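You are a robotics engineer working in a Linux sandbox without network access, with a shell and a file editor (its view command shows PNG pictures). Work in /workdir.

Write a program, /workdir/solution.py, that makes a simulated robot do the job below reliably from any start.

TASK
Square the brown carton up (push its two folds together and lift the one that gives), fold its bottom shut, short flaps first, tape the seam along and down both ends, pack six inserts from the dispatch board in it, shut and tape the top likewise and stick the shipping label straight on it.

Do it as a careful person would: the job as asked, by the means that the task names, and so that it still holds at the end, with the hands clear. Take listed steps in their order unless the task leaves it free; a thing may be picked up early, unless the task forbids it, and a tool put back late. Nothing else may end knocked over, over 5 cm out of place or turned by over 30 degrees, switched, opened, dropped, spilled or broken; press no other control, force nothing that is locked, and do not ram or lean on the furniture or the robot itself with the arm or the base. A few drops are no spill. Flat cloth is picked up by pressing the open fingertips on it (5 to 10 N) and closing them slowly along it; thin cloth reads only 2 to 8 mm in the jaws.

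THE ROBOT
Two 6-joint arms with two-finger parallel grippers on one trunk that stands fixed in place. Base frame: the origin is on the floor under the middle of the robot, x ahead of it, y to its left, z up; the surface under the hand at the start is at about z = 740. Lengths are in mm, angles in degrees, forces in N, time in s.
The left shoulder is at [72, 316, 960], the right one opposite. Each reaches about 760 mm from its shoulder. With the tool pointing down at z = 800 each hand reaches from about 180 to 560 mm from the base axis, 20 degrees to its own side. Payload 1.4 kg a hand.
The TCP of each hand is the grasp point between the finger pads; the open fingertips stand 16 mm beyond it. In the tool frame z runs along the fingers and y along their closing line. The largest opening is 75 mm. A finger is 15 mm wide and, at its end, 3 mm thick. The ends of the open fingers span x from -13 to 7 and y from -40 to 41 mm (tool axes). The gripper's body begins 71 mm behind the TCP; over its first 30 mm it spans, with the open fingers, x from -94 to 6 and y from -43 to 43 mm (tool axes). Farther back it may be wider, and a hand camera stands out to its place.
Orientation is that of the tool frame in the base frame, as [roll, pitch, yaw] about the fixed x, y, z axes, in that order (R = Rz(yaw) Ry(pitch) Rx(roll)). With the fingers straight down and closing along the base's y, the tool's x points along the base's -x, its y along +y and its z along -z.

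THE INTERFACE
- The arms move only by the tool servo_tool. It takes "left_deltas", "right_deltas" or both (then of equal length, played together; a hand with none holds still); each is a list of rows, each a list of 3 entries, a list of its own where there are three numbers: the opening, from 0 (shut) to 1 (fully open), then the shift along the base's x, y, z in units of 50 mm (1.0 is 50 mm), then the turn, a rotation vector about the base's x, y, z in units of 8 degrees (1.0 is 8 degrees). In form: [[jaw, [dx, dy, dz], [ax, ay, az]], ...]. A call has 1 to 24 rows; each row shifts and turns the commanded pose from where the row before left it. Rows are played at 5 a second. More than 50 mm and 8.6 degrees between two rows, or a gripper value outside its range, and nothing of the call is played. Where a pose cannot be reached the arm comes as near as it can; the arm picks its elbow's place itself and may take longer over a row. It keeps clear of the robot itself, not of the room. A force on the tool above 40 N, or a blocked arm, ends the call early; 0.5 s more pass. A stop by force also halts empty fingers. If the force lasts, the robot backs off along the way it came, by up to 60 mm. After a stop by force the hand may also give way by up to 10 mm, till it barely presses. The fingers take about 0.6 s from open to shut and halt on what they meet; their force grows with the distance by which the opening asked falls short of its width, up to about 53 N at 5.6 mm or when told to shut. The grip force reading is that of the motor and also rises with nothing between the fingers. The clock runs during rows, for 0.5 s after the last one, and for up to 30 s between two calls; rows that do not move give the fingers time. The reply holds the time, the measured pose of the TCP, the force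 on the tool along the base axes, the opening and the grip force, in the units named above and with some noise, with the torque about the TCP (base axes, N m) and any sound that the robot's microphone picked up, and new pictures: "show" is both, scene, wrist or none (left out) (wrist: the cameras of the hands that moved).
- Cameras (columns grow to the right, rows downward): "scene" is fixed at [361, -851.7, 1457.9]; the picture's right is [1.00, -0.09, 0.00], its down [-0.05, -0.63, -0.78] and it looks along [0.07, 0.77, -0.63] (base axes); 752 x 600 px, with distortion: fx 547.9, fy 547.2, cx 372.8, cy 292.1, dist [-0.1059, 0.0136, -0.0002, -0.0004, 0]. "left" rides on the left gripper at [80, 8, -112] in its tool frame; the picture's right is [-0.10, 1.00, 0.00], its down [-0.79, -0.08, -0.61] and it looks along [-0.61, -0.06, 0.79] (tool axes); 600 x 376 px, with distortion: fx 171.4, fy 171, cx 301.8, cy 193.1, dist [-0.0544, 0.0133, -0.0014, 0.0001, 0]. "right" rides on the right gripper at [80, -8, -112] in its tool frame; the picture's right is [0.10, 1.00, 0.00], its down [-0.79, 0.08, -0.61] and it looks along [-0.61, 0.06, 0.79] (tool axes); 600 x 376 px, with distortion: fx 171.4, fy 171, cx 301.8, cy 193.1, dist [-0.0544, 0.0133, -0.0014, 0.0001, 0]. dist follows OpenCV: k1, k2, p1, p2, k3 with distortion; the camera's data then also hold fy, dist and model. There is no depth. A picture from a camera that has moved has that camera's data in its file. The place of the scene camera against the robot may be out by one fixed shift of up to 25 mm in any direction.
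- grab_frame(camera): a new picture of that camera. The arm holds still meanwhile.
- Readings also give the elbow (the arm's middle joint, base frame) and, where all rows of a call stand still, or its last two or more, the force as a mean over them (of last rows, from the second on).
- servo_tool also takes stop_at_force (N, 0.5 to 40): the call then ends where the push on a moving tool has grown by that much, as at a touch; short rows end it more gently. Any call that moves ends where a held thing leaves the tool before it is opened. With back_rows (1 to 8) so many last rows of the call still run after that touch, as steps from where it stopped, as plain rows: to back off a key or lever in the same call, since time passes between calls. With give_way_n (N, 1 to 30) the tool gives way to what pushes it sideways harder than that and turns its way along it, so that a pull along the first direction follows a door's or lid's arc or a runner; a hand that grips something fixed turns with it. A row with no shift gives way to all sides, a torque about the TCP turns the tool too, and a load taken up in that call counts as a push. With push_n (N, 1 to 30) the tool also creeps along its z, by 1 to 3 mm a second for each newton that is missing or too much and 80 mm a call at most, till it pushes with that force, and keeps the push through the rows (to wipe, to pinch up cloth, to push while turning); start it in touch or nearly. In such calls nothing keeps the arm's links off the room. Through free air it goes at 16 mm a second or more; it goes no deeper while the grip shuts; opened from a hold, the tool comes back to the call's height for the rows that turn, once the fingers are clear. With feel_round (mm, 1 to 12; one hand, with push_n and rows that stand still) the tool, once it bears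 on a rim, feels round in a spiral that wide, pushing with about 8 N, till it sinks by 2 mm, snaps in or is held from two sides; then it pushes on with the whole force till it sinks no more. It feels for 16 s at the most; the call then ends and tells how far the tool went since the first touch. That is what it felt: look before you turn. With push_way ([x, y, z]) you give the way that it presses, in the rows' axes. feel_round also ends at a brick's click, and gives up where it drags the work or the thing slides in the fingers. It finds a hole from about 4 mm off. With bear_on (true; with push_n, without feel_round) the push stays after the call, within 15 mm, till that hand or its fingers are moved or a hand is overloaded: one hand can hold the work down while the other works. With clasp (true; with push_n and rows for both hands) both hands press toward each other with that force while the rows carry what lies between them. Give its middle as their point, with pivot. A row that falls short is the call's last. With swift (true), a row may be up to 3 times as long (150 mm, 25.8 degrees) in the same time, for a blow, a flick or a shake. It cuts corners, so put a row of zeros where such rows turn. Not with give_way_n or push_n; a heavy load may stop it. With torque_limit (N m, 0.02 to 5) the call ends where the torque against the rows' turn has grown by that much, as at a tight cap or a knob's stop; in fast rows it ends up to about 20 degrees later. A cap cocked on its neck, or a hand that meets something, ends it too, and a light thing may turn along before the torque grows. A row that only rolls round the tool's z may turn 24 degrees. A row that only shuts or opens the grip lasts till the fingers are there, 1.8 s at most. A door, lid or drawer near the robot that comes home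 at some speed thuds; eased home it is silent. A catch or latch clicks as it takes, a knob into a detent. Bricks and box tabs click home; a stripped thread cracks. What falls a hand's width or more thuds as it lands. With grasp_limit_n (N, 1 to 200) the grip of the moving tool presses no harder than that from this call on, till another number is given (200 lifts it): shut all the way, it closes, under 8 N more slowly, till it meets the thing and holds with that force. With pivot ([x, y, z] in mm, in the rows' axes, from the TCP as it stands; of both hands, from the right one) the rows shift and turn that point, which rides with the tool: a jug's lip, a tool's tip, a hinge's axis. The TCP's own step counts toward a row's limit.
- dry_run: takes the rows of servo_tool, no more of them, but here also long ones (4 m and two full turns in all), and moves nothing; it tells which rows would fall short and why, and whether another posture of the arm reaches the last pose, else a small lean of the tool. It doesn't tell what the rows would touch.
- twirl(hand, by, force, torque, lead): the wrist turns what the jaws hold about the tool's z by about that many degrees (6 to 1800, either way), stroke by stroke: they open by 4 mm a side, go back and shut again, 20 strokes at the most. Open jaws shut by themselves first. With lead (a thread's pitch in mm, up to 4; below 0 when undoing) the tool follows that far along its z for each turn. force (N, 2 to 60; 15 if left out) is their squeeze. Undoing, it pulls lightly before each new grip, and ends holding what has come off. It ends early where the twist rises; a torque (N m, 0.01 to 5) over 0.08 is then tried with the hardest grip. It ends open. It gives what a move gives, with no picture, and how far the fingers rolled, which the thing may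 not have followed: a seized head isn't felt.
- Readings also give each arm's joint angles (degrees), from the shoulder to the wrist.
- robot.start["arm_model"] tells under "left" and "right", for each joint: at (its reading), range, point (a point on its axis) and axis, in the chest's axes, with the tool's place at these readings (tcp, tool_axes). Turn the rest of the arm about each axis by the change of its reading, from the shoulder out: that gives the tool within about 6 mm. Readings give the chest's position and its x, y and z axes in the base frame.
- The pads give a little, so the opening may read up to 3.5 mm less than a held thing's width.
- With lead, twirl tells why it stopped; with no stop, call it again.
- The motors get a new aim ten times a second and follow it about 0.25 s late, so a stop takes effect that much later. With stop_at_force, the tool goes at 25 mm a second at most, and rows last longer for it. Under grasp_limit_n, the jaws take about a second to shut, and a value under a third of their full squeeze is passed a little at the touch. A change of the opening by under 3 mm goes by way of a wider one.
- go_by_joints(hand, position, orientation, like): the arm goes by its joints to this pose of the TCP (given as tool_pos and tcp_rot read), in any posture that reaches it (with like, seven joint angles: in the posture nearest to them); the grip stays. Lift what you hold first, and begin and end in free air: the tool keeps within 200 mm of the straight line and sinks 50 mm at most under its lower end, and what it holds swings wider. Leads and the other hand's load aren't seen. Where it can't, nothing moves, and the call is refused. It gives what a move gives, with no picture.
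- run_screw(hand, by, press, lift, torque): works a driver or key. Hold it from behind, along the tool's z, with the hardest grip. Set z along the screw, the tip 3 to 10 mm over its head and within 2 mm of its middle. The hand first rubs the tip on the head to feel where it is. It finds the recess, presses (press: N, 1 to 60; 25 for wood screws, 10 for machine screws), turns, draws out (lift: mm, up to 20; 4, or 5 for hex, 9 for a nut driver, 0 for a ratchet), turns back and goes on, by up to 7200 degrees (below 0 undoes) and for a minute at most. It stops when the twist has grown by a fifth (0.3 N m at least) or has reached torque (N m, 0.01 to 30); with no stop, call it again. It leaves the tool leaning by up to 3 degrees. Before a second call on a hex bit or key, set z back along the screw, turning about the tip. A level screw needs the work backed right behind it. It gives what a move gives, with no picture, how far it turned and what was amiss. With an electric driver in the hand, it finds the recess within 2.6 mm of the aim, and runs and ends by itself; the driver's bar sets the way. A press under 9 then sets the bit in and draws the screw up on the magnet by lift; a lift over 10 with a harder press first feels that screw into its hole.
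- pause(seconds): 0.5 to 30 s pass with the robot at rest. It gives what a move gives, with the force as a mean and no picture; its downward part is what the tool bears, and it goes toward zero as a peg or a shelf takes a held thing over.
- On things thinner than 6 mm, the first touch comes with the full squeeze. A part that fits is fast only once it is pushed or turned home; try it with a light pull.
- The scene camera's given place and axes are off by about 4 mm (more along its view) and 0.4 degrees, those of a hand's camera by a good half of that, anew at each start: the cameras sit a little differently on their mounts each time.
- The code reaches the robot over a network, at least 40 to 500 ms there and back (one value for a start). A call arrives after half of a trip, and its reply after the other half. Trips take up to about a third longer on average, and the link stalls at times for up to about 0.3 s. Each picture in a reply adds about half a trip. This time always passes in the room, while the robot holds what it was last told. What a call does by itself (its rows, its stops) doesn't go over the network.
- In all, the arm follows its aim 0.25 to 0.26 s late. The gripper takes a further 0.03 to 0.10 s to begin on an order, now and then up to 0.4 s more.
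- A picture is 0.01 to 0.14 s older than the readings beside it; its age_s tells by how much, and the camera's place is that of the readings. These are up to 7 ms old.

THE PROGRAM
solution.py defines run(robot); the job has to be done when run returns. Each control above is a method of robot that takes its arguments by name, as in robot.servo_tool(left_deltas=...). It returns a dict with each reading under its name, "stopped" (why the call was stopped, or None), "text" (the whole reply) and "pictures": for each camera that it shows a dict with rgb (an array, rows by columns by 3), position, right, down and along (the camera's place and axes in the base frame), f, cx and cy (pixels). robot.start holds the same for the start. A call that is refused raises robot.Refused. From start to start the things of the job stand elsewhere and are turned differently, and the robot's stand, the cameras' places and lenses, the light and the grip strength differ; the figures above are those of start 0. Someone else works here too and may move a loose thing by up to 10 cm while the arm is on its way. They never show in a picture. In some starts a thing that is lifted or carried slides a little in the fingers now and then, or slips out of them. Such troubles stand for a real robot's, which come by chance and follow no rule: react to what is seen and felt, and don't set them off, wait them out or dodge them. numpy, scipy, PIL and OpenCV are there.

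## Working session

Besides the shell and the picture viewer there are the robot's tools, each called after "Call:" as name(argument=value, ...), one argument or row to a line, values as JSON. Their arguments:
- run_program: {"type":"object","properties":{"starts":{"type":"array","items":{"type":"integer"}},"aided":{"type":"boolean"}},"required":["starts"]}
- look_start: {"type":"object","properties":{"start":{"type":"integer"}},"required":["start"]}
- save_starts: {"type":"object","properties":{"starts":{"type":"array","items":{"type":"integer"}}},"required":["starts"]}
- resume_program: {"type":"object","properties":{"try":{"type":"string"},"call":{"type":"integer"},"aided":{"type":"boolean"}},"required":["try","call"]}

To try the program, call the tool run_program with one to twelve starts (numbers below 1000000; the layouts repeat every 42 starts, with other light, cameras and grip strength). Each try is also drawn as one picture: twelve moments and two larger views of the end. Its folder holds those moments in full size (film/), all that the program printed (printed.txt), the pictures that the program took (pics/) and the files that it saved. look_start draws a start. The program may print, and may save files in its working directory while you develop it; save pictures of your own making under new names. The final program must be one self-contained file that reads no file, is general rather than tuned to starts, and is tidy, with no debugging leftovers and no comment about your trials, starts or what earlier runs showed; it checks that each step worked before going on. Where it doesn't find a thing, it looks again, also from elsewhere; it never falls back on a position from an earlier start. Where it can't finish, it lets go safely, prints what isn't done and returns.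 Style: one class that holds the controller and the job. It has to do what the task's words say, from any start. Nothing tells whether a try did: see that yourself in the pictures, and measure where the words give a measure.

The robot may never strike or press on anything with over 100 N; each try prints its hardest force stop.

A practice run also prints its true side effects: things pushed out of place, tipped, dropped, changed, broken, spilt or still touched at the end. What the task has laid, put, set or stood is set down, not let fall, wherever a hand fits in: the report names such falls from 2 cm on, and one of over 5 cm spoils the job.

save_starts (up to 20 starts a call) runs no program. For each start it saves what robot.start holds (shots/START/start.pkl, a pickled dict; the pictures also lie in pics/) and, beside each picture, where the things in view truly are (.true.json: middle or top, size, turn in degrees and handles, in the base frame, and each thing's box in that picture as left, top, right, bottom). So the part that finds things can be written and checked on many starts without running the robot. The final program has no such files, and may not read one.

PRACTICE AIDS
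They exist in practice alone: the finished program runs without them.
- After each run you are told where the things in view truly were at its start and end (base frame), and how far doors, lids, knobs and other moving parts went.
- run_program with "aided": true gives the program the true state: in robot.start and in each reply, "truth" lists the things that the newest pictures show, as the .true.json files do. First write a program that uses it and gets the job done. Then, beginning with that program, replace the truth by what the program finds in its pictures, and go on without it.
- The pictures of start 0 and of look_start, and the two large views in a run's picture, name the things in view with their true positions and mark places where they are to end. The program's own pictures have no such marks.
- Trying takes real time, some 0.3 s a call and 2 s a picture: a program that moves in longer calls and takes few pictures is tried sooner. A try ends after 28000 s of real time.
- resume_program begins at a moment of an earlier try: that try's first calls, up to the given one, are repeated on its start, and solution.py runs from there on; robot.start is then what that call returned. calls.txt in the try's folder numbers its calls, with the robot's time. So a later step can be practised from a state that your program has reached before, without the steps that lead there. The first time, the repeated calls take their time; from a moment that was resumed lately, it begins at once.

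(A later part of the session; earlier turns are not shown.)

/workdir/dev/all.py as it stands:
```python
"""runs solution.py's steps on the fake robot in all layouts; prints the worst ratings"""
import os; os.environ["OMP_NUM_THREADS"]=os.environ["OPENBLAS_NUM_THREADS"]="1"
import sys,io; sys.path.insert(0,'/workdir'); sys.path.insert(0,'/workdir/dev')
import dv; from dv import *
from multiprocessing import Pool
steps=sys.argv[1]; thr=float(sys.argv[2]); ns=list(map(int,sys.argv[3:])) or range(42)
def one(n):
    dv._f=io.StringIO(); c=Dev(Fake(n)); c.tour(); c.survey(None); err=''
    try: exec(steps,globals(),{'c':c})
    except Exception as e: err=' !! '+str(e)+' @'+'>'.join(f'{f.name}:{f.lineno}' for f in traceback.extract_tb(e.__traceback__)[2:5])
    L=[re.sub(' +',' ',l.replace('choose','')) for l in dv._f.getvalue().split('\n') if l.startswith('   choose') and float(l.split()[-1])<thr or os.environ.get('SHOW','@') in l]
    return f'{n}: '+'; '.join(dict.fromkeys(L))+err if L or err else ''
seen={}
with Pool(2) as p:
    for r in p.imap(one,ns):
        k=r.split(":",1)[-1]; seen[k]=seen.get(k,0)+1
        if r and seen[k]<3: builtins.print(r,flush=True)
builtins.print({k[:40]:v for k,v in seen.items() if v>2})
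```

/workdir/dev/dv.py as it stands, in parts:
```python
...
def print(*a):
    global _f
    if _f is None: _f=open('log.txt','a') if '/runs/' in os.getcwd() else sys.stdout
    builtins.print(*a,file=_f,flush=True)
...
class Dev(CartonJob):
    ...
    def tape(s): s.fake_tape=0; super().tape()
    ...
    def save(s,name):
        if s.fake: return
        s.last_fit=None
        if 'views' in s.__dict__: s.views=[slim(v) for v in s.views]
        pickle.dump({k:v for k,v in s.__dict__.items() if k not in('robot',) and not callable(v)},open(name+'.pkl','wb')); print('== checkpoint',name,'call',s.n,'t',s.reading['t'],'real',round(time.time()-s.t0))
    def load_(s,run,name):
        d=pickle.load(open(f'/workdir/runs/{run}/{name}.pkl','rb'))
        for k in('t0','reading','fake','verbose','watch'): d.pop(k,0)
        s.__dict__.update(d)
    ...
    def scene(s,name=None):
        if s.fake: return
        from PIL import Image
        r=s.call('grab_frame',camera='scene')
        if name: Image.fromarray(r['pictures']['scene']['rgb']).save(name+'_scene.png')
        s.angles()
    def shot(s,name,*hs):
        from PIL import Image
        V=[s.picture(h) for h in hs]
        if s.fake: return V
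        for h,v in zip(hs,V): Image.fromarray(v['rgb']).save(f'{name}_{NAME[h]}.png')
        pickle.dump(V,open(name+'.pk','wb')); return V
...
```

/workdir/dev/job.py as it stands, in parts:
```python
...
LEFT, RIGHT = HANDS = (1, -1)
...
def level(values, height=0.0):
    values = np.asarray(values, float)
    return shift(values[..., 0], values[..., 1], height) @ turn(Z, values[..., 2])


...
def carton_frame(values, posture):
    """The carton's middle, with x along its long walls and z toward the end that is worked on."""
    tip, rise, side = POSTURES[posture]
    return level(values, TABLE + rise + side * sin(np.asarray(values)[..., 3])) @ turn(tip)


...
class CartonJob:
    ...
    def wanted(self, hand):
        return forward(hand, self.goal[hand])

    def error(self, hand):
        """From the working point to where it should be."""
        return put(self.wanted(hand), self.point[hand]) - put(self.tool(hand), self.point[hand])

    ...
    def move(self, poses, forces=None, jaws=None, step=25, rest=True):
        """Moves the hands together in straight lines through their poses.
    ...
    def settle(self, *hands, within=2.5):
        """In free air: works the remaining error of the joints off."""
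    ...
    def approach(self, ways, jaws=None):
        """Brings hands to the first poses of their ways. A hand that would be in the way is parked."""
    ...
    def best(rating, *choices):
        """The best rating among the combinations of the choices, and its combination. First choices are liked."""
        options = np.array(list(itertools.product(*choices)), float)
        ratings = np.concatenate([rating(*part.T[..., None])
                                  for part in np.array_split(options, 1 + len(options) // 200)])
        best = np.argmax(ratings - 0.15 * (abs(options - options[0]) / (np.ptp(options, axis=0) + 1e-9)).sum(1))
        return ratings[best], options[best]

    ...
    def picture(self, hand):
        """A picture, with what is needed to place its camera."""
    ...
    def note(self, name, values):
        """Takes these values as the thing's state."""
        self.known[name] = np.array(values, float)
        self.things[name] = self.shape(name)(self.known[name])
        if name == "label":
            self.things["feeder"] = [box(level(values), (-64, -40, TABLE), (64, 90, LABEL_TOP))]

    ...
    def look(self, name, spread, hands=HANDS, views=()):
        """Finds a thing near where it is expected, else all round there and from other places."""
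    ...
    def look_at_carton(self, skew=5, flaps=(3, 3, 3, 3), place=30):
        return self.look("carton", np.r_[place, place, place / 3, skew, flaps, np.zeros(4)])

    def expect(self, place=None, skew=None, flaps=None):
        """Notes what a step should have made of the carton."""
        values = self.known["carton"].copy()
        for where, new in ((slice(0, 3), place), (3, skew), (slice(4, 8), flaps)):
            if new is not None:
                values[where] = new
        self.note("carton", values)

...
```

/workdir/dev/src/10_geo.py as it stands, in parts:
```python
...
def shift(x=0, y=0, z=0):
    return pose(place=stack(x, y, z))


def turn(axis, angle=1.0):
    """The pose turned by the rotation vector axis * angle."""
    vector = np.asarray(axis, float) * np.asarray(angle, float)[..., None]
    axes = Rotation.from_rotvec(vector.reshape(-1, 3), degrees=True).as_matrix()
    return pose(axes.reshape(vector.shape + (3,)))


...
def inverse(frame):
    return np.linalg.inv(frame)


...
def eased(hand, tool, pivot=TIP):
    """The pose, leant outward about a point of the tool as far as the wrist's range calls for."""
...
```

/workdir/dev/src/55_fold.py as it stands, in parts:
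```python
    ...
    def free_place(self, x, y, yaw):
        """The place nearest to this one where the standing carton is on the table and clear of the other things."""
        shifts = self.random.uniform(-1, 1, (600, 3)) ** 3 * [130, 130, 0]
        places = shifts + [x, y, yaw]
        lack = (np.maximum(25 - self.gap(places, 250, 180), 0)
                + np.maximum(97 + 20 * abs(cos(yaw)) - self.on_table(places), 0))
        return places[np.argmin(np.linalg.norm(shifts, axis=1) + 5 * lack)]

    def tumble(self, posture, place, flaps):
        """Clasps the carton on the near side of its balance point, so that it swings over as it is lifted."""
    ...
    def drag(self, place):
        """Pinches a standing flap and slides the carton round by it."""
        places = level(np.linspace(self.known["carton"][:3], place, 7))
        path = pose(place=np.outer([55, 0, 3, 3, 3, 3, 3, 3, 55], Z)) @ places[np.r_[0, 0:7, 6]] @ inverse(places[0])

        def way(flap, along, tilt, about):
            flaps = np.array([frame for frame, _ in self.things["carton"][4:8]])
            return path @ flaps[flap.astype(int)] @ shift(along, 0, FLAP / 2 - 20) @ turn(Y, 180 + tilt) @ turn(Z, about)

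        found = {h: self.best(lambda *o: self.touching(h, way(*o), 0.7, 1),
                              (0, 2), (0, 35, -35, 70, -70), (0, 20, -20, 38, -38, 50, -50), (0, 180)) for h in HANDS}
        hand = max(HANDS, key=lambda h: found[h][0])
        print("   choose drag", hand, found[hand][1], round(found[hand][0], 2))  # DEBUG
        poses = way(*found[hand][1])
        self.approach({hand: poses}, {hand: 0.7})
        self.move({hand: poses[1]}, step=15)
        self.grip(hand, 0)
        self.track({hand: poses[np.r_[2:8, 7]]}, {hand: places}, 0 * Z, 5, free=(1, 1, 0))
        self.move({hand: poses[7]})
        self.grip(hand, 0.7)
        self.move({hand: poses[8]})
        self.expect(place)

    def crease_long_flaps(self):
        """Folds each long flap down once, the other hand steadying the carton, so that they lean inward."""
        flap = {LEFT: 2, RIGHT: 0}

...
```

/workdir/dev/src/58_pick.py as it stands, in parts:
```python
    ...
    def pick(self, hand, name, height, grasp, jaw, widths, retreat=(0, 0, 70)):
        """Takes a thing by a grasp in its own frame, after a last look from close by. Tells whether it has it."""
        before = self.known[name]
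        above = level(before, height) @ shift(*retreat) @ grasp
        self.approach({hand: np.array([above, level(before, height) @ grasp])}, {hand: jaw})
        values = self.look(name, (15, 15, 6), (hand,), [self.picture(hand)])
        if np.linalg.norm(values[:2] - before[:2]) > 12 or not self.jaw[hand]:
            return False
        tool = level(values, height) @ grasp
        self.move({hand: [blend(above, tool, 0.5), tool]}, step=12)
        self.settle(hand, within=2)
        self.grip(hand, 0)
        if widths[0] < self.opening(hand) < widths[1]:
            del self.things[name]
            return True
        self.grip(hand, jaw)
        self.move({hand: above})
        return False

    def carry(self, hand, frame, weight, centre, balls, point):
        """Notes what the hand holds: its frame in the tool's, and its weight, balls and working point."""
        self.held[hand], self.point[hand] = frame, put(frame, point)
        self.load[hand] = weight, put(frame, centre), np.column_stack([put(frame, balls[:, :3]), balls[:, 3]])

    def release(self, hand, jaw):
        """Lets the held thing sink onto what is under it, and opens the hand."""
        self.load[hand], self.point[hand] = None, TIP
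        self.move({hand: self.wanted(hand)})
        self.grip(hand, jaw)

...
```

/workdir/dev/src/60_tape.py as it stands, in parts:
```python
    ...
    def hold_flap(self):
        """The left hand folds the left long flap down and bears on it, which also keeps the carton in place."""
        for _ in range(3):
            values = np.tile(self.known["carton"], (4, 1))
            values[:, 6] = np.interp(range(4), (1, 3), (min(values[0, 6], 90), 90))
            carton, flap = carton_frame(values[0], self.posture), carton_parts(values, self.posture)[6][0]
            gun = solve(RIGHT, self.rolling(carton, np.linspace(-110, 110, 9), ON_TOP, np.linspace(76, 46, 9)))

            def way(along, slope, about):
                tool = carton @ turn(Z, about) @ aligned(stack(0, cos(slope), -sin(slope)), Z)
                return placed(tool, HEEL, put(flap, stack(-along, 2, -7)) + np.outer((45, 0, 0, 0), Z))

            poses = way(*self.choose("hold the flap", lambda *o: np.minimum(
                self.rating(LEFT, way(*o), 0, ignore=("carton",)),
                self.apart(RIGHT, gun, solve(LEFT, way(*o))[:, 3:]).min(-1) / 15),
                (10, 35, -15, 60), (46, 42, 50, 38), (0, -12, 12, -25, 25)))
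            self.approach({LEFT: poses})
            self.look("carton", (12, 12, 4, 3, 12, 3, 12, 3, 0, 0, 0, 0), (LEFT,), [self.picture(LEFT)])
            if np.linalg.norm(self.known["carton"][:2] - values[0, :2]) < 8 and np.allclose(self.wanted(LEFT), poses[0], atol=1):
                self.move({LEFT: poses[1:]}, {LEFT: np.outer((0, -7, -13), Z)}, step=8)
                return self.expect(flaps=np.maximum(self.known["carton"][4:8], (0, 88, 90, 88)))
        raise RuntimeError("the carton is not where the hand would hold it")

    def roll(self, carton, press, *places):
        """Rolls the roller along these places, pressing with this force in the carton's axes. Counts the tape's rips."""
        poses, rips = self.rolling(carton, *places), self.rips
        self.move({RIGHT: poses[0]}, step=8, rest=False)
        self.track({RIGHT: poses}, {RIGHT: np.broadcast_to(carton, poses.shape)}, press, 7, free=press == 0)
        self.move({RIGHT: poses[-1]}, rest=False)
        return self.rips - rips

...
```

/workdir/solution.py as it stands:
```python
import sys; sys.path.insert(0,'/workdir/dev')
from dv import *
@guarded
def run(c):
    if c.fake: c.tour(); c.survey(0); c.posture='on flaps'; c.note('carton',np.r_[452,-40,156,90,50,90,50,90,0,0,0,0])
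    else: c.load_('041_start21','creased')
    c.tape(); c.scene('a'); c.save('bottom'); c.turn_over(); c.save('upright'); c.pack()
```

```bash
cd /workdir; cat > dev/src/70_pack.py <<'E'

    # ---------------------------------------------------------------- turning over and packing

    def turn_over(self):
        """Two quarter turns bring the carton from its open flaps onto its taped bottom."""
        self.look_at_carton()
        self.tumble("on end", self.free_place(430, -20, 180), np.r_[np.zeros(4), np.full(4, 90)])
        self.look_at_carton(flaps=np.full(4, 8))
        self.tumble("upright", self.free_place(400, 10, 180), self.known["carton"][4:])
        self.look_at_carton(flaps=np.full(4, 8))

    @staticmethod
    def insert_grasp(end, lean, offset):
        return turn(Z, 90 + end) @ shift(offset, 0, 26) @ turn(Y, 180 - lean)

    def lowering(self, along, across, end, lean, offset, roll):
        """Poses of the hand that lead an insert down between the standing flaps to a place on the floor."""
        height = np.array([200, 160, 125, 90, 55, 22, 5])
        place = shift(along - 12 * np.sign(along) * (height > 20), across * np.where(height > 80, 0.6, 1), height - 46)
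        return eased(LEFT, carton_frame(self.known["carton"], self.posture) @ place @ turn(X, roll * np.sign(across))
                     @ turn(Z, 90 - end) @ self.insert_grasp(end, lean, offset))

    def pack_one(self, along, across, waiting):
        """Moves the handiest of the waiting inserts to this place on the carton's floor. Tells which, if any."""
        def rating(name):
            def rate(end, lean, offset, roll):
                taking = shift(z=np.array([40, 0])) @ level(self.known[name], BOARD_TOP) @ self.insert_grasp(end, lean, offset)
                return np.minimum(self.rating(LEFT, self.lowering(along, across, end, lean, offset, roll), 0.64, 2, ("table",)),
                                  self.rating(LEFT, taking, 0.9, 2, (name, "table", "dispatch board")) + 0.1)
            return self.best(rate, (0, 180), *(((30, 37, 23), (0, -12)) if along else ((8, 0, 16), (12, 22, 0))), (6, 0))

        found = {name: rating(name) for name in waiting}
        name = max(waiting, key=lambda name: found[name][0])
        worth, option = found[name]
        print("   choose pack", along, across, name, option, round(worth, 2))  # DEBUG
        if worth < -0.3:
            raise RuntimeError("there is no reach or room to pack an insert")
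        grasp = self.insert_grasp(*option[:3])
        if not self.pick(LEFT, name, BOARD_TOP, grasp, 0.92, (42, 52)):
            return None
        self.carry(LEFT, inverse(grasp), INSERT_WEIGHT, 17 * Z, INSERT_BALLS, np.zeros(3))
        self.move({LEFT: eased(LEFT, shift(z=70) @ self.wanted(LEFT))}, step=18)
        self.approach({LEFT: self.lowering(along, across, *option)})
        self.look("carton", (12, 12, 4, 2, 6, 6, 6, 6, 0, 0, 0, 0), (), [self.picture(LEFT)])
        for nudge in (0, 7, -7, 13, -13):
            poses = self.lowering(along + nudge, across, *option)
            self.move({LEFT: poses[4 * bool(nudge):5]}, step=16)
            self.settle(LEFT, within=2)
            self.move({LEFT: poses[5]}, step=8)
            if self.error(LEFT)[2] > -7:
                break
        self.move({LEFT: poses[6]}, step=8)
        self.release(LEFT, 0.78)
        self.move({LEFT: poses[::-1]}, step=20)
        return name

    def pack(self):
        """Fills the end that is farther from the left hand, turns the carton, and fills the other end and the middle."""
        waiting = list(INSERTS)
        for number, (along, across) in enumerate(itertools.product((-80, -80, 0), (-32, 30))):
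            if number == 2:
                self.drag(self.free_place(405, 0, 270))
                self.look_at_carton(flaps=np.full(4, 8))
            for _ in range(4):
                name = self.pack_one(along, across, waiting)
                if name:
                    waiting.remove(name)
                    break
E
python3 - <<'E'
p='/workdir/dev/src/55_fold.py'; s=open(p).read()
s=s.replace("""        self.move({hand: poses[8]})
        self.expect(place)
""","""        self.move({hand: poses[8]})
        self.expect(place)
        if place[2] > 225:
            values = self.known["carton"]
            self.note("carton", np.r_[values[:4] - [0, 0, 180, 0], np.roll(values[4:].reshape(2, 4), 2, 1).ravel()])
""")
open(p,'w').write(s)
p='/workdir/dev/src/58_pick.py'; s=open(p).read()
s=s.replace("above = level(before, height) @ shift(*retreat) @ grasp","above = eased(hand, level(before, height) @ shift(*retreat) @ grasp)")
open(p,'w').write(s)
p='/workdir/dev/src/60_tape.py'; s=open(p).read()
s=s.replace(".min(-1) / 15),",".min(-1) / 11),")
open(p,'w').write(s)
E
bash dev/fake 21 | grep -Ev 'look|in hand'; time python3 dev/all.py "
c.posture='on flaps'; c.note('carton',np.r_[435,-52,155,90,50,90,50,90,0,0,0,0]); c.expect(c.free_place(435,-52,155)); c.tape(); c.turn_over(); c.pack()" 0.1
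```

```text
   choose take the tape gun [20.  0.] 1.05
   choose take the tape gun [ 10. 180.] 1.03
   choose hold the flap [60. 38. 12.] 0.96
   rips [3. 0. 3.]
   choose turn the carton over [ 55.  42.  60. -30.] 1.03
   choose turn the carton over [ 55.  54.  45. -90.] 1.02
   choose turn the carton over [55. 42. 60.  0.] 1.02
   choose turn the carton over [55. 42. 60.  0.] 1.0
   choose pack -80 -32 insert 1 [180.  37. -12.   6.] 0.57
   choose pack -80 30 insert 2 [180.  37. -12.   6.] 0.65
   choose drag -1 [  2. -35. -50.   0.] 1.06
   choose pack -80 -32 insert 3 [180.  37.   0.   6.] 0.38
   choose pack -80 30 insert 4 [180.  37. -12.   6.] 0.63
   choose pack 0 -32 insert 5 [180.  16.  22.   6.] 0.15
   choose pack 0 30 insert 6 [180.   8.  12.   6.] 0.34
2:  pack 0 30 insert 6 [ 0. 8. 22. 6.] -0.06
6:  pack 0 30 insert 5 [180. 16. 0. 6.] -0.95 !! there is no reach or room to pack an insert @pack:1480>pack_one:1452
10:  take the tape gun [0. 0.] -0.03;  take the tape gun [ 3. 180.] -0.57 !! there is no reach or room to take the tape gun @tape:45>tape:1395>take_gun:1259
13:  take the tape gun [ 3. 180.] 0.05;  pack 0 30 insert 6 [ 0. 16. 12. 6.] -0.83 !! there is no reach or room to pack an insert @pack:1480>pack_one:1452
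17:  pack 0 -32 insert 5 [ 0. 8. 12. 6.] 0.02;  pack 0 30 insert 2 [ 0. 8. 22. 6.] -0.13
25:  pack 0 30 insert 6 [ 0. 16. 12. 6.] -0.48 !! there is no reach or room to pack an insert @pack:1480>pack_one:1452
26:  pack 0 30 insert 6 [180. 16. 12. 6.] -0.35 !! there is no reach or room to pack an insert @pack:1480>pack_one:1452
27:  pack 0 30 insert 6 [180. 16. 12. 6.] -0.35 !! there is no reach or room to pack an insert @pack:1480>pack_one:1452
30:  pack 0 30 insert 6 [180. 16. 12. 6.] -0.91 !! there is no reach or room to pack an insert @pack:1480>pack_one:1452
32:  pack 0 30 insert 6 [180. 16. 0. 6.] -0.95 !! there is no reach or room to pack an insert @pack:1480>pack_one:1452
35:  pack -80 30 insert 3 [ 0. 37. 0. 6.] -0.46 !! there is no reach or room to pack an insert @pack:1480>pack_one:1452
{'': 31}
real	2m47.989s
user	5m19.891s
sys	0m4.579s
```

```bash
cd /workdir; cat > solution.py <<'E'
import sys; sys.path.insert(0,'/workdir/dev')
from dv import *
@guarded
def run(c):
    c.load_('041_start21','creased')
    c.tape(); c.scene('a'); c.save('bottom'); c.turn_over(); c.scene('b'); c.save('upright')
    f=c.pack_one
    def g(*a):
        r=f(*a); c.shot(f'p{c.n}',LEFT); c.scene(f'p{c.n}'); return r
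    c.pack_one=g
    c.pack(); c.save('packed')
E
bash dev/build
```

```text
(no output)
```

Call:
resume_program(
  try="041_start21",
  call=262,
  aided=true,
)

```text
start 21: the program ran to its end; ended at 561 s after 19 calls; force stops 0; side effects: none; picture: runs/048_start21/film.png
truly, at the start (base frame, mm): insert middle [332.0, 259.0, 765.0], turned 91.0 degrees; brown carton inside top [428.0, 14.0, 828.0], turned -116.0 degrees; insert middle [532.0, 349.0, 765.0], turned 90.0 degrees; insert middle [433.0, 263.0, 765.0], turned 92.0 degrees; insert middle [535.0, 267.0, 765.0], turned 93.0 degrees; insert middle [328.0, 341.0, 765.0], turned 93.0 degrees; insert middle [430.0, 345.0, 765.0], turned 94.0 degrees; shipping label middle [495.0, -529.0, 823.0], turned -91.0 degrees; brown carton back bottom flap middle [308.0, -117.0, 752.0], turned to 0.0 degrees (shut 90.0, open 0.0); brown carton front bottom flap middle [383.0, 36.0, 742.0], turned to 0.0 degrees (shut 90.0, open 0.0); brown carton right bottom flap middle [296.0, -150.0, 745.0], turned to -0.0 degrees (shut 90.0, open 0.0); brown carton left bottom flap middle [402.0, 65.0, 749.0], turned to 0.0 degrees (shut 90.0, open 0.0); brown carton back wall middle [393.0, -158.0, 752.0], turned to 178.0 degrees (shut 90.0, open 0.0); dispatch board middle [436.0, 304.0, 744.0], turned 92.0 degrees; brown carton right wall middle [377.0, -190.0, 745.0], turned to 2.0 degrees (shut 90.0, open 0.0); brown carton left wall middle [483.0, 26.0, 749.0], turned to 2.0 degrees (shut 90.0, open 0.0)
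truly, at the end (base frame, mm): brown carton middle [426.0, -126.0, 876.0], turned -25.0 degrees; insert middle [332.0, 259.0, 765.0], turned 91.0 degrees; brown carton inside top [463.0, -47.0, 921.0], turned -25.0 degrees; insert middle [532.0, 349.0, 765.0], turned 90.0 degrees; insert middle [433.0, 263.0, 765.0], turned 92.0 degrees; insert middle [535.0, 267.0, 765.0], turned 93.0 degrees; insert middle [328.0, 341.0, 765.0], turned 93.0 degrees; insert middle [430.0, 345.0, 765.0], turned 94.0 degrees; shipping label middle [496.0, -529.0, 823.0], turned -91.0 degrees; blue tape gun middle [385.0, -457.0, 795.0], turned -93.0 degrees; brown carton left bottom flap middle [394.0, -17.0, 923.0], turned to 90.0 degrees (shut 90.0, open 0.0); brown carton back bottom flap middle [492.0, -1.0, 955.0], turned to 50.3 degrees (shut 90.0, open 0.0); taping board middle [451.0, -458.0, 744.0], turned -91.0 degrees; brown carton left wall middle [356.0, 3.0, 876.0], turned to 87.7 degrees (shut 90.0, open 0.0); brown carton front bottom flap middle [440.0, -96.0, 955.0], turned to 50.4 degrees (shut 90.0, open 0.0); brown carton back wall middle [506.0, 29.0, 876.0], turned to 92.3 degrees (shut 90.0, open 0.0)
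truly, parts that move: brown carton back bottom flap turns from 90 (shut) to 0 (open) degrees: 0 at the start, 0 to 50.3 on the way, 50.3 at the end; brown carton front bottom flap turns from 90 (shut) to 0 (open) degrees: 0 at the start, 0 to 50.4 on the way, 50.4 at the end; brown carton right bottom flap turns from 90 (shut) to 0 (open) degrees: -0 at the start, -0 to 90.5 on the way, 90.5 at the end; brown carton left bottom flap turns from 90 (shut) to 0 (open) degrees: 0 at the start, 0 to 90 on the way, 90 at the end; brown carton back wall turns from 90 (shut) to 0 (open) degrees: 178 at the start, 92.3 to 178 on the way, 92.3 at the end; brown carton right wall turns from 90 (shut) to 0 (open) degrees: 2 at the start, 2 to 87.7 on the way, 87.7 at the end; brown carton left wall turns from 90 (shut) to 0 (open) degrees: 2 at the start, 2 to 87.7 on the way, 87.7 at the end; brown carton front top flap turns from 90 (shut) to 0 (open) degrees: 0.3 at the start, 0.3 to 0.3 on the way, 0.3 at the end
```

```bash
cd /workdir; J=0 bash dev/lg 150 | grep -v 'heard: rip'
```

```text
# 048_start21
 choose take the tape gun [20 0] 1.06
 look gun [448.7 -377.9 2.9] 0.54
 look gun [377.7 -439.9 -90.9] 0.22
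 look wide gun [378.6 -439.6 -91.1] 0.22
 look gun [383.5 -431 -92.2] 0.24
 look wide gun [384 -430.3 -92.1] 0.24
 look gun [386 -430.1 -91] 0.24
 look wide gun [386.2 -430.1 -90.9] 0.24
 def tape(s): s.fake_tape=0; super().tape()
 try: return super().look(name,spread,*a,**k)
RuntimeError: the gun is not to be seen
[280] died t=558 | l p[370.6 81 1049.9] e[1.2 0.1 2] o0 | r p[305.1 -521.8 840.2] e[1.8 -2.9 3.5] o0
 true [451.9 -38.7 876 -205.7] bB=50 bW=92 fB=50 lB=90 lW=88 tilt 90
== checkpoint died call 281 t 558.5 real 68
```

```bash
cd /workdir; ls; ls runs | tail -8; wc -l dev/src/*.py; cat solution.py; cat dev/dv.py
```

```text
dev
pics
runs
shots
solution.py
start0
041_start21
042_start21
043_start21
044_start21
045_start21
046_start21
047_start21
048_start21
   52 dev/src/00_head.py
  166 dev/src/10_geo.py
   89 dev/src/15_shapes.py
  299 dev/src/20_arm.py
  182 dev/src/30_cam.py
  149 dev/src/40_fit.py
  168 dev/src/50_square.py
  112 dev/src/55_fold.py
   92 dev/src/58_pick.py
  106 dev/src/60_tape.py
   68 dev/src/70_pack.py
    4 dev/src/99_end.py
 1487 total
import sys; sys.path.insert(0,'/workdir/dev')
from dv import *
@guarded
def run(c):
    c.load_('041_start21','creased')
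    c.tape(); c.scene('a'); c.save('bottom'); c.turn_over(); c.scene('b'); c.save('upright')
    f=c.pack_one
    def g(*a):
        r=f(*a); c.shot(f'p{c.n}',LEFT); c.scene(f'p{c.n}'); return r
    c.pack_one=g
    c.pack(); c.save('packed')
"""development wrapper: logging, checkpoints, truth"""
import os; os.environ["OMP_NUM_THREADS"]=os.environ["OPENBLAS_NUM_THREADS"]="1"
import re,sys,time,pickle,builtins,traceback
import job
from job import *
np.set_printoptions(precision=1,suppress=True,linewidth=170)
_f=None
def print(*a):
    global _f
    if _f is None: _f=open('log.txt','a') if '/runs/' in os.getcwd() else sys.stdout
    builtins.print(*a,file=_f,flush=True)
job.print=print
def slim(v): return {k:x for k,x in v.items() if k!='edges'}
class Fake:
    Refused=KeyError
    def __init__(s,n=0): s.start=pickle.load(open(f'/workdir/shots/{n}/start.pkl','rb')); s.job=None; s.rows=0; s.layout=pickle.load(open('/workdir/dev/layouts.pk','rb'))[n]
    def __getattr__(s,name):
        def f(**k):
            r=dict(s.start); j=s.job
            if name=='grab_frame': return {k:r[k] for k in('pictures','text','stopped')}
            s.rows+=max([len(v) for n,v in k.items() if n.endswith('deltas')]+[0]); r['t']=s.rows/5
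            for h in HANDS:
                M=forward(h,j.goal[h]-j.offset[h]); r[NAME[h]+'_tool_pos']=M[:3,3]; r[NAME[h]+'_tcp_rot']=Rotation.from_matrix(M[:3,:3]).as_euler('xyz',degrees=True); r[NAME[h]+'_opening']=75*j.jaw[h]
            return r
        return f
class Dev(CartonJob):
    def __init__(s,robot):
        s.n=0; s.truth={}; s.t0=time.time(); s.fake=isinstance(robot,Fake); s.fresh=set(); s.inserts_true=[]; s.gauge=np.eye(4); s.verbose=s.watch=False
        if s.fake: robot.job=s
        super().__init__(robot); s.heed(robot.start)
    def joints(s,h,read=None):
        return s.goal[h] if s.fake and h in s.goal else super().joints(h,read)
    def pick(s,hand,name,height,grasp,jaw,widths,*a,**k):
        s.width={hand:np.mean(widths)}; return super().pick(hand,name,height,grasp,jaw,widths,*a,**k)
    def opening(s,h):
        o=super().opening(h)
        return max(o,getattr(s,'width',{}).get(h,0)) if s.fake else o
    def taped(s,C):
        r=super().taped(C) if not s.fake else np.full(28,s.fake_tape>0)
        return r
    def roll(s,*a):
        r=super().roll(*a)
        if s.fake: s.fake_tape=1; return 3
        return r
    def tape(s): s.fake_tape=0; super().tape()
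    def heed(s,r):
        if r.get('truth'):
            s.fresh={t['name'] for t in r['truth']}
            for t in r['truth']:
                if t['name']!='insert': s.truth[t['name']]=t
            s.inserts_true=[t for t in r['truth'] if t['name']=='insert']
    def call(s,name,**k):
        r=super().call(name,**k); s.n+=1; s.heed(r)
        x=[l for l in r['text'].split('\n') if l and not l.startswith(('t:','left_','right_','chest','left joints','right joints','truth'))]
        if x and not s.fake and name!='grab_frame': print(f'  [{s.n}] !',str(x)[:300])
        return r
    def picture(s,h):
        v=super().picture(h); v['truth']=s.reading.get('truth'); v['n']=s.n; return v
    def tour(s):
        if not s.fake: return super().tour()
        for h in HANDS: s.goal[h]=np.array([-35.0,-15,115,45,90,0]); s.command[h]=forward(h,s.goal[h])
        s.call('pause')
    def calibrate(s,V):
        if not s.fake: super().calibrate(V); print('offsets',s.offset)
    def survey(s,V):
        if s.fake:
            o=s.robot.layout
            for k in('leaflet','taping board','gun','label','dispatch board'): s.note(k,o[k])
            s.note('table edge',o['table']); s.note('carton',np.r_[o['carton'],2.2,np.zeros(8)])
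            for k,v in zip(INSERTS,o['inserts']): s.note(k,v)
            return
        super().survey(V)
        T={}; I={}
        for v in V:
            for t in v['truth'] or []:
                T[t['name']]=t
        ks=[(a,b) for a,b in(('dispatch board','dispatch board'),('taping board','taping board'),('shipping label','label'),('blue tape gun','gun')) if a in T]
        if len(ks)>2:
            A=np.array([T[a]['centre'][:2] for a,b in ks]); B=np.array([s.known[b][:2] for a,b in ks]); a,b=A-A.mean(0),B-B.mean(0)
            s.gauge=placed(turn(Z,np.degrees(np.arctan2((a[:,0]*b[:,1]-a[:,1]*b[:,0]).sum(),(a*b).sum()))),np.r_[A.mean(0),0],np.r_[B.mean(0),0])
            print('gauge',s.gauge[:2,3],round(heading(s.gauge[:3,0]),2),'residual',(B-put(s.gauge,np.c_[A,0*A[:,0]])[:,:2]).ravel())
    def fit(s,shape,views,guess,spread,hiding=()):
        if s.fake: return np.array(guess,float),0.6
        s.last_fit=(views,guess,spread); return super().fit(shape,views,guess,spread,hiding)
    def look(s,name,spread,*a,**k):
        g=s.known[name].copy()
        try: return super().look(name,spread,*a,**k)
        finally:
            if not s.fake:
                if name=='carton': s.angles()
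                pickle.dump(dict(name=name,guess=g,spread=spread,posture=s.posture,views=[slim(v) for v in s.last_fit[0]],got=s.known[name],gauge=s.gauge,things=s.things),open(f'look{s.n:04}.pk','wb')); s.last_fit=None
    def move(s,poses,*a,**k):
        super().move(poses,*a,**k)
        if s.verbose: s.log(sys._getframe(1).f_code.co_name+':'+str(sys._getframe(1).f_lineno),list(poses))
        if s.watch and not s.fake: s.scene(f'w{s.n:04}')
    def true_roller(s):
        g=s.truth.get('blue tape gun')
        if not s.load[RIGHT] or not g or 'blue tape gun' not in s.fresh or s.load[RIGHT][0]<1: return ''
        k=s.known['carton']; t=s.true_carton(); C=carton_frame(k,s.posture); read=put(inverse(C),put(s.tool(RIGHT),s.point[RIGHT])); want=put(inverse(C),put(s.wanted(RIGHT),s.point[RIGHT]))
        if t is not None: C=carton_frame(np.r_[t[:2],k[2]+wrap(t[3]-k[2],180),90],s.posture)
        C=inverse(C)@s.gauge; c=put(C,g['centre']); v=put(C,g['handles'][0])-c; a=np.arctan2(v[2],v[0])+np.arctan2(18.5,93)
        p=c+[-141*np.cos(a)+50*np.sin(a),-141*v[1]/93,-141*np.sin(a)-50*np.cos(a)]
        return f'want{want.round()} read{read.round()} true{p.round()} a{np.degrees(a):.0f} F{(s.force[RIGHT]@carton_frame(k,s.posture)[:3,:3]).round()} o{s.opening(RIGHT):.0f}'
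    def save(s,name):
        if s.fake: return
        s.last_fit=None
        if 'views' in s.__dict__: s.views=[slim(v) for v in s.views]
        pickle.dump({k:v for k,v in s.__dict__.items() if k not in('robot',) and not callable(v)},open(name+'.pkl','wb')); print('== checkpoint',name,'call',s.n,'t',s.reading['t'],'real',round(time.time()-s.t0))
    def load_(s,run,name):
        d=pickle.load(open(f'/workdir/runs/{run}/{name}.pkl','rb'))
        for k in('t0','reading','fake','verbose','watch'): d.pop(k,0)
        s.__dict__.update(d)
    def log(s,tag,hs=HANDS):
        o=f'[{s.n}] {tag} t={s.reading["t"]:.0f}'
        for h in hs: o+=f' | {NAME[h][0]} p{put(s.tool(h),s.point[h])} e{s.error(h)} F{s.force[h]} o{s.opening(h):.0f}'+(f' q{s.goal[h].round()}' if s.fake else '')
        print(o)
    def scene(s,name=None):
        if s.fake: return
        from PIL import Image
        r=s.call('grab_frame',camera='scene')
        if name: Image.fromarray(r['pictures']['scene']['rgb']).save(name+'_scene.png')
        s.angles()
    def shot(s,name,*hs):
        from PIL import Image
        V=[s.picture(h) for h in hs]
        if s.fake: return V
        for h,v in zip(hs,V): Image.fromarray(v['rgb']).save(f'{name}_{NAME[h]}.png')
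        pickle.dump(V,open(name+'.pk','wb')); return V
    def true_carton(s):
        t={k[13:]:v for k,v in s.truth.items() if k in s.fresh and k.startswith('brown carton')}
        for a,b in(('left wall','right wall'),('','back wall')):
            if a in t and b in t:
                l,r=put(s.gauge,np.array([t[a]['centre'],t[b]['centre']],float)); break
        else: return None
        ax=rotate(s.gauge,np.array(t[b]['axis']))
        return np.r_[(l+r)/2,heading(l-r)+(0 if a else -90) if abs(l-r)[2]<60 else heading(ax)-90]
    def angles(s):
        o=' '.join(f"{k[13:].replace(' bottom flap','B').replace(' top flap','T').replace(' wall','W').replace('front','f').replace('back','b').replace('left','l').replace('right','r')}={v['now']:.0f}" for k,v in sorted(s.truth.items()) if 'now' in v and k in s.fresh and abs(v['now'])>1.5)
        c=s.truth.get('brown carton')
        if s.true_roller(): return print(f'[{s.n}]',s.true_roller(),s.true_carton(),' '.join(x for x in o.split() if x[:2] in('fT','bT','fB','bB') and float(x.split('=')[1])>20))
        print('      true',s.true_carton(),o,'tilt',c and 'brown carton' in s.fresh and c['tilt'])
def guarded(f):
    def run(robot):
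        c=Dev(robot)
        try: f(c)
        except Exception:
            print(traceback.format_exc()[-700:]); c.log('died'); c.scene('died'); c.save('died')
    return run
```

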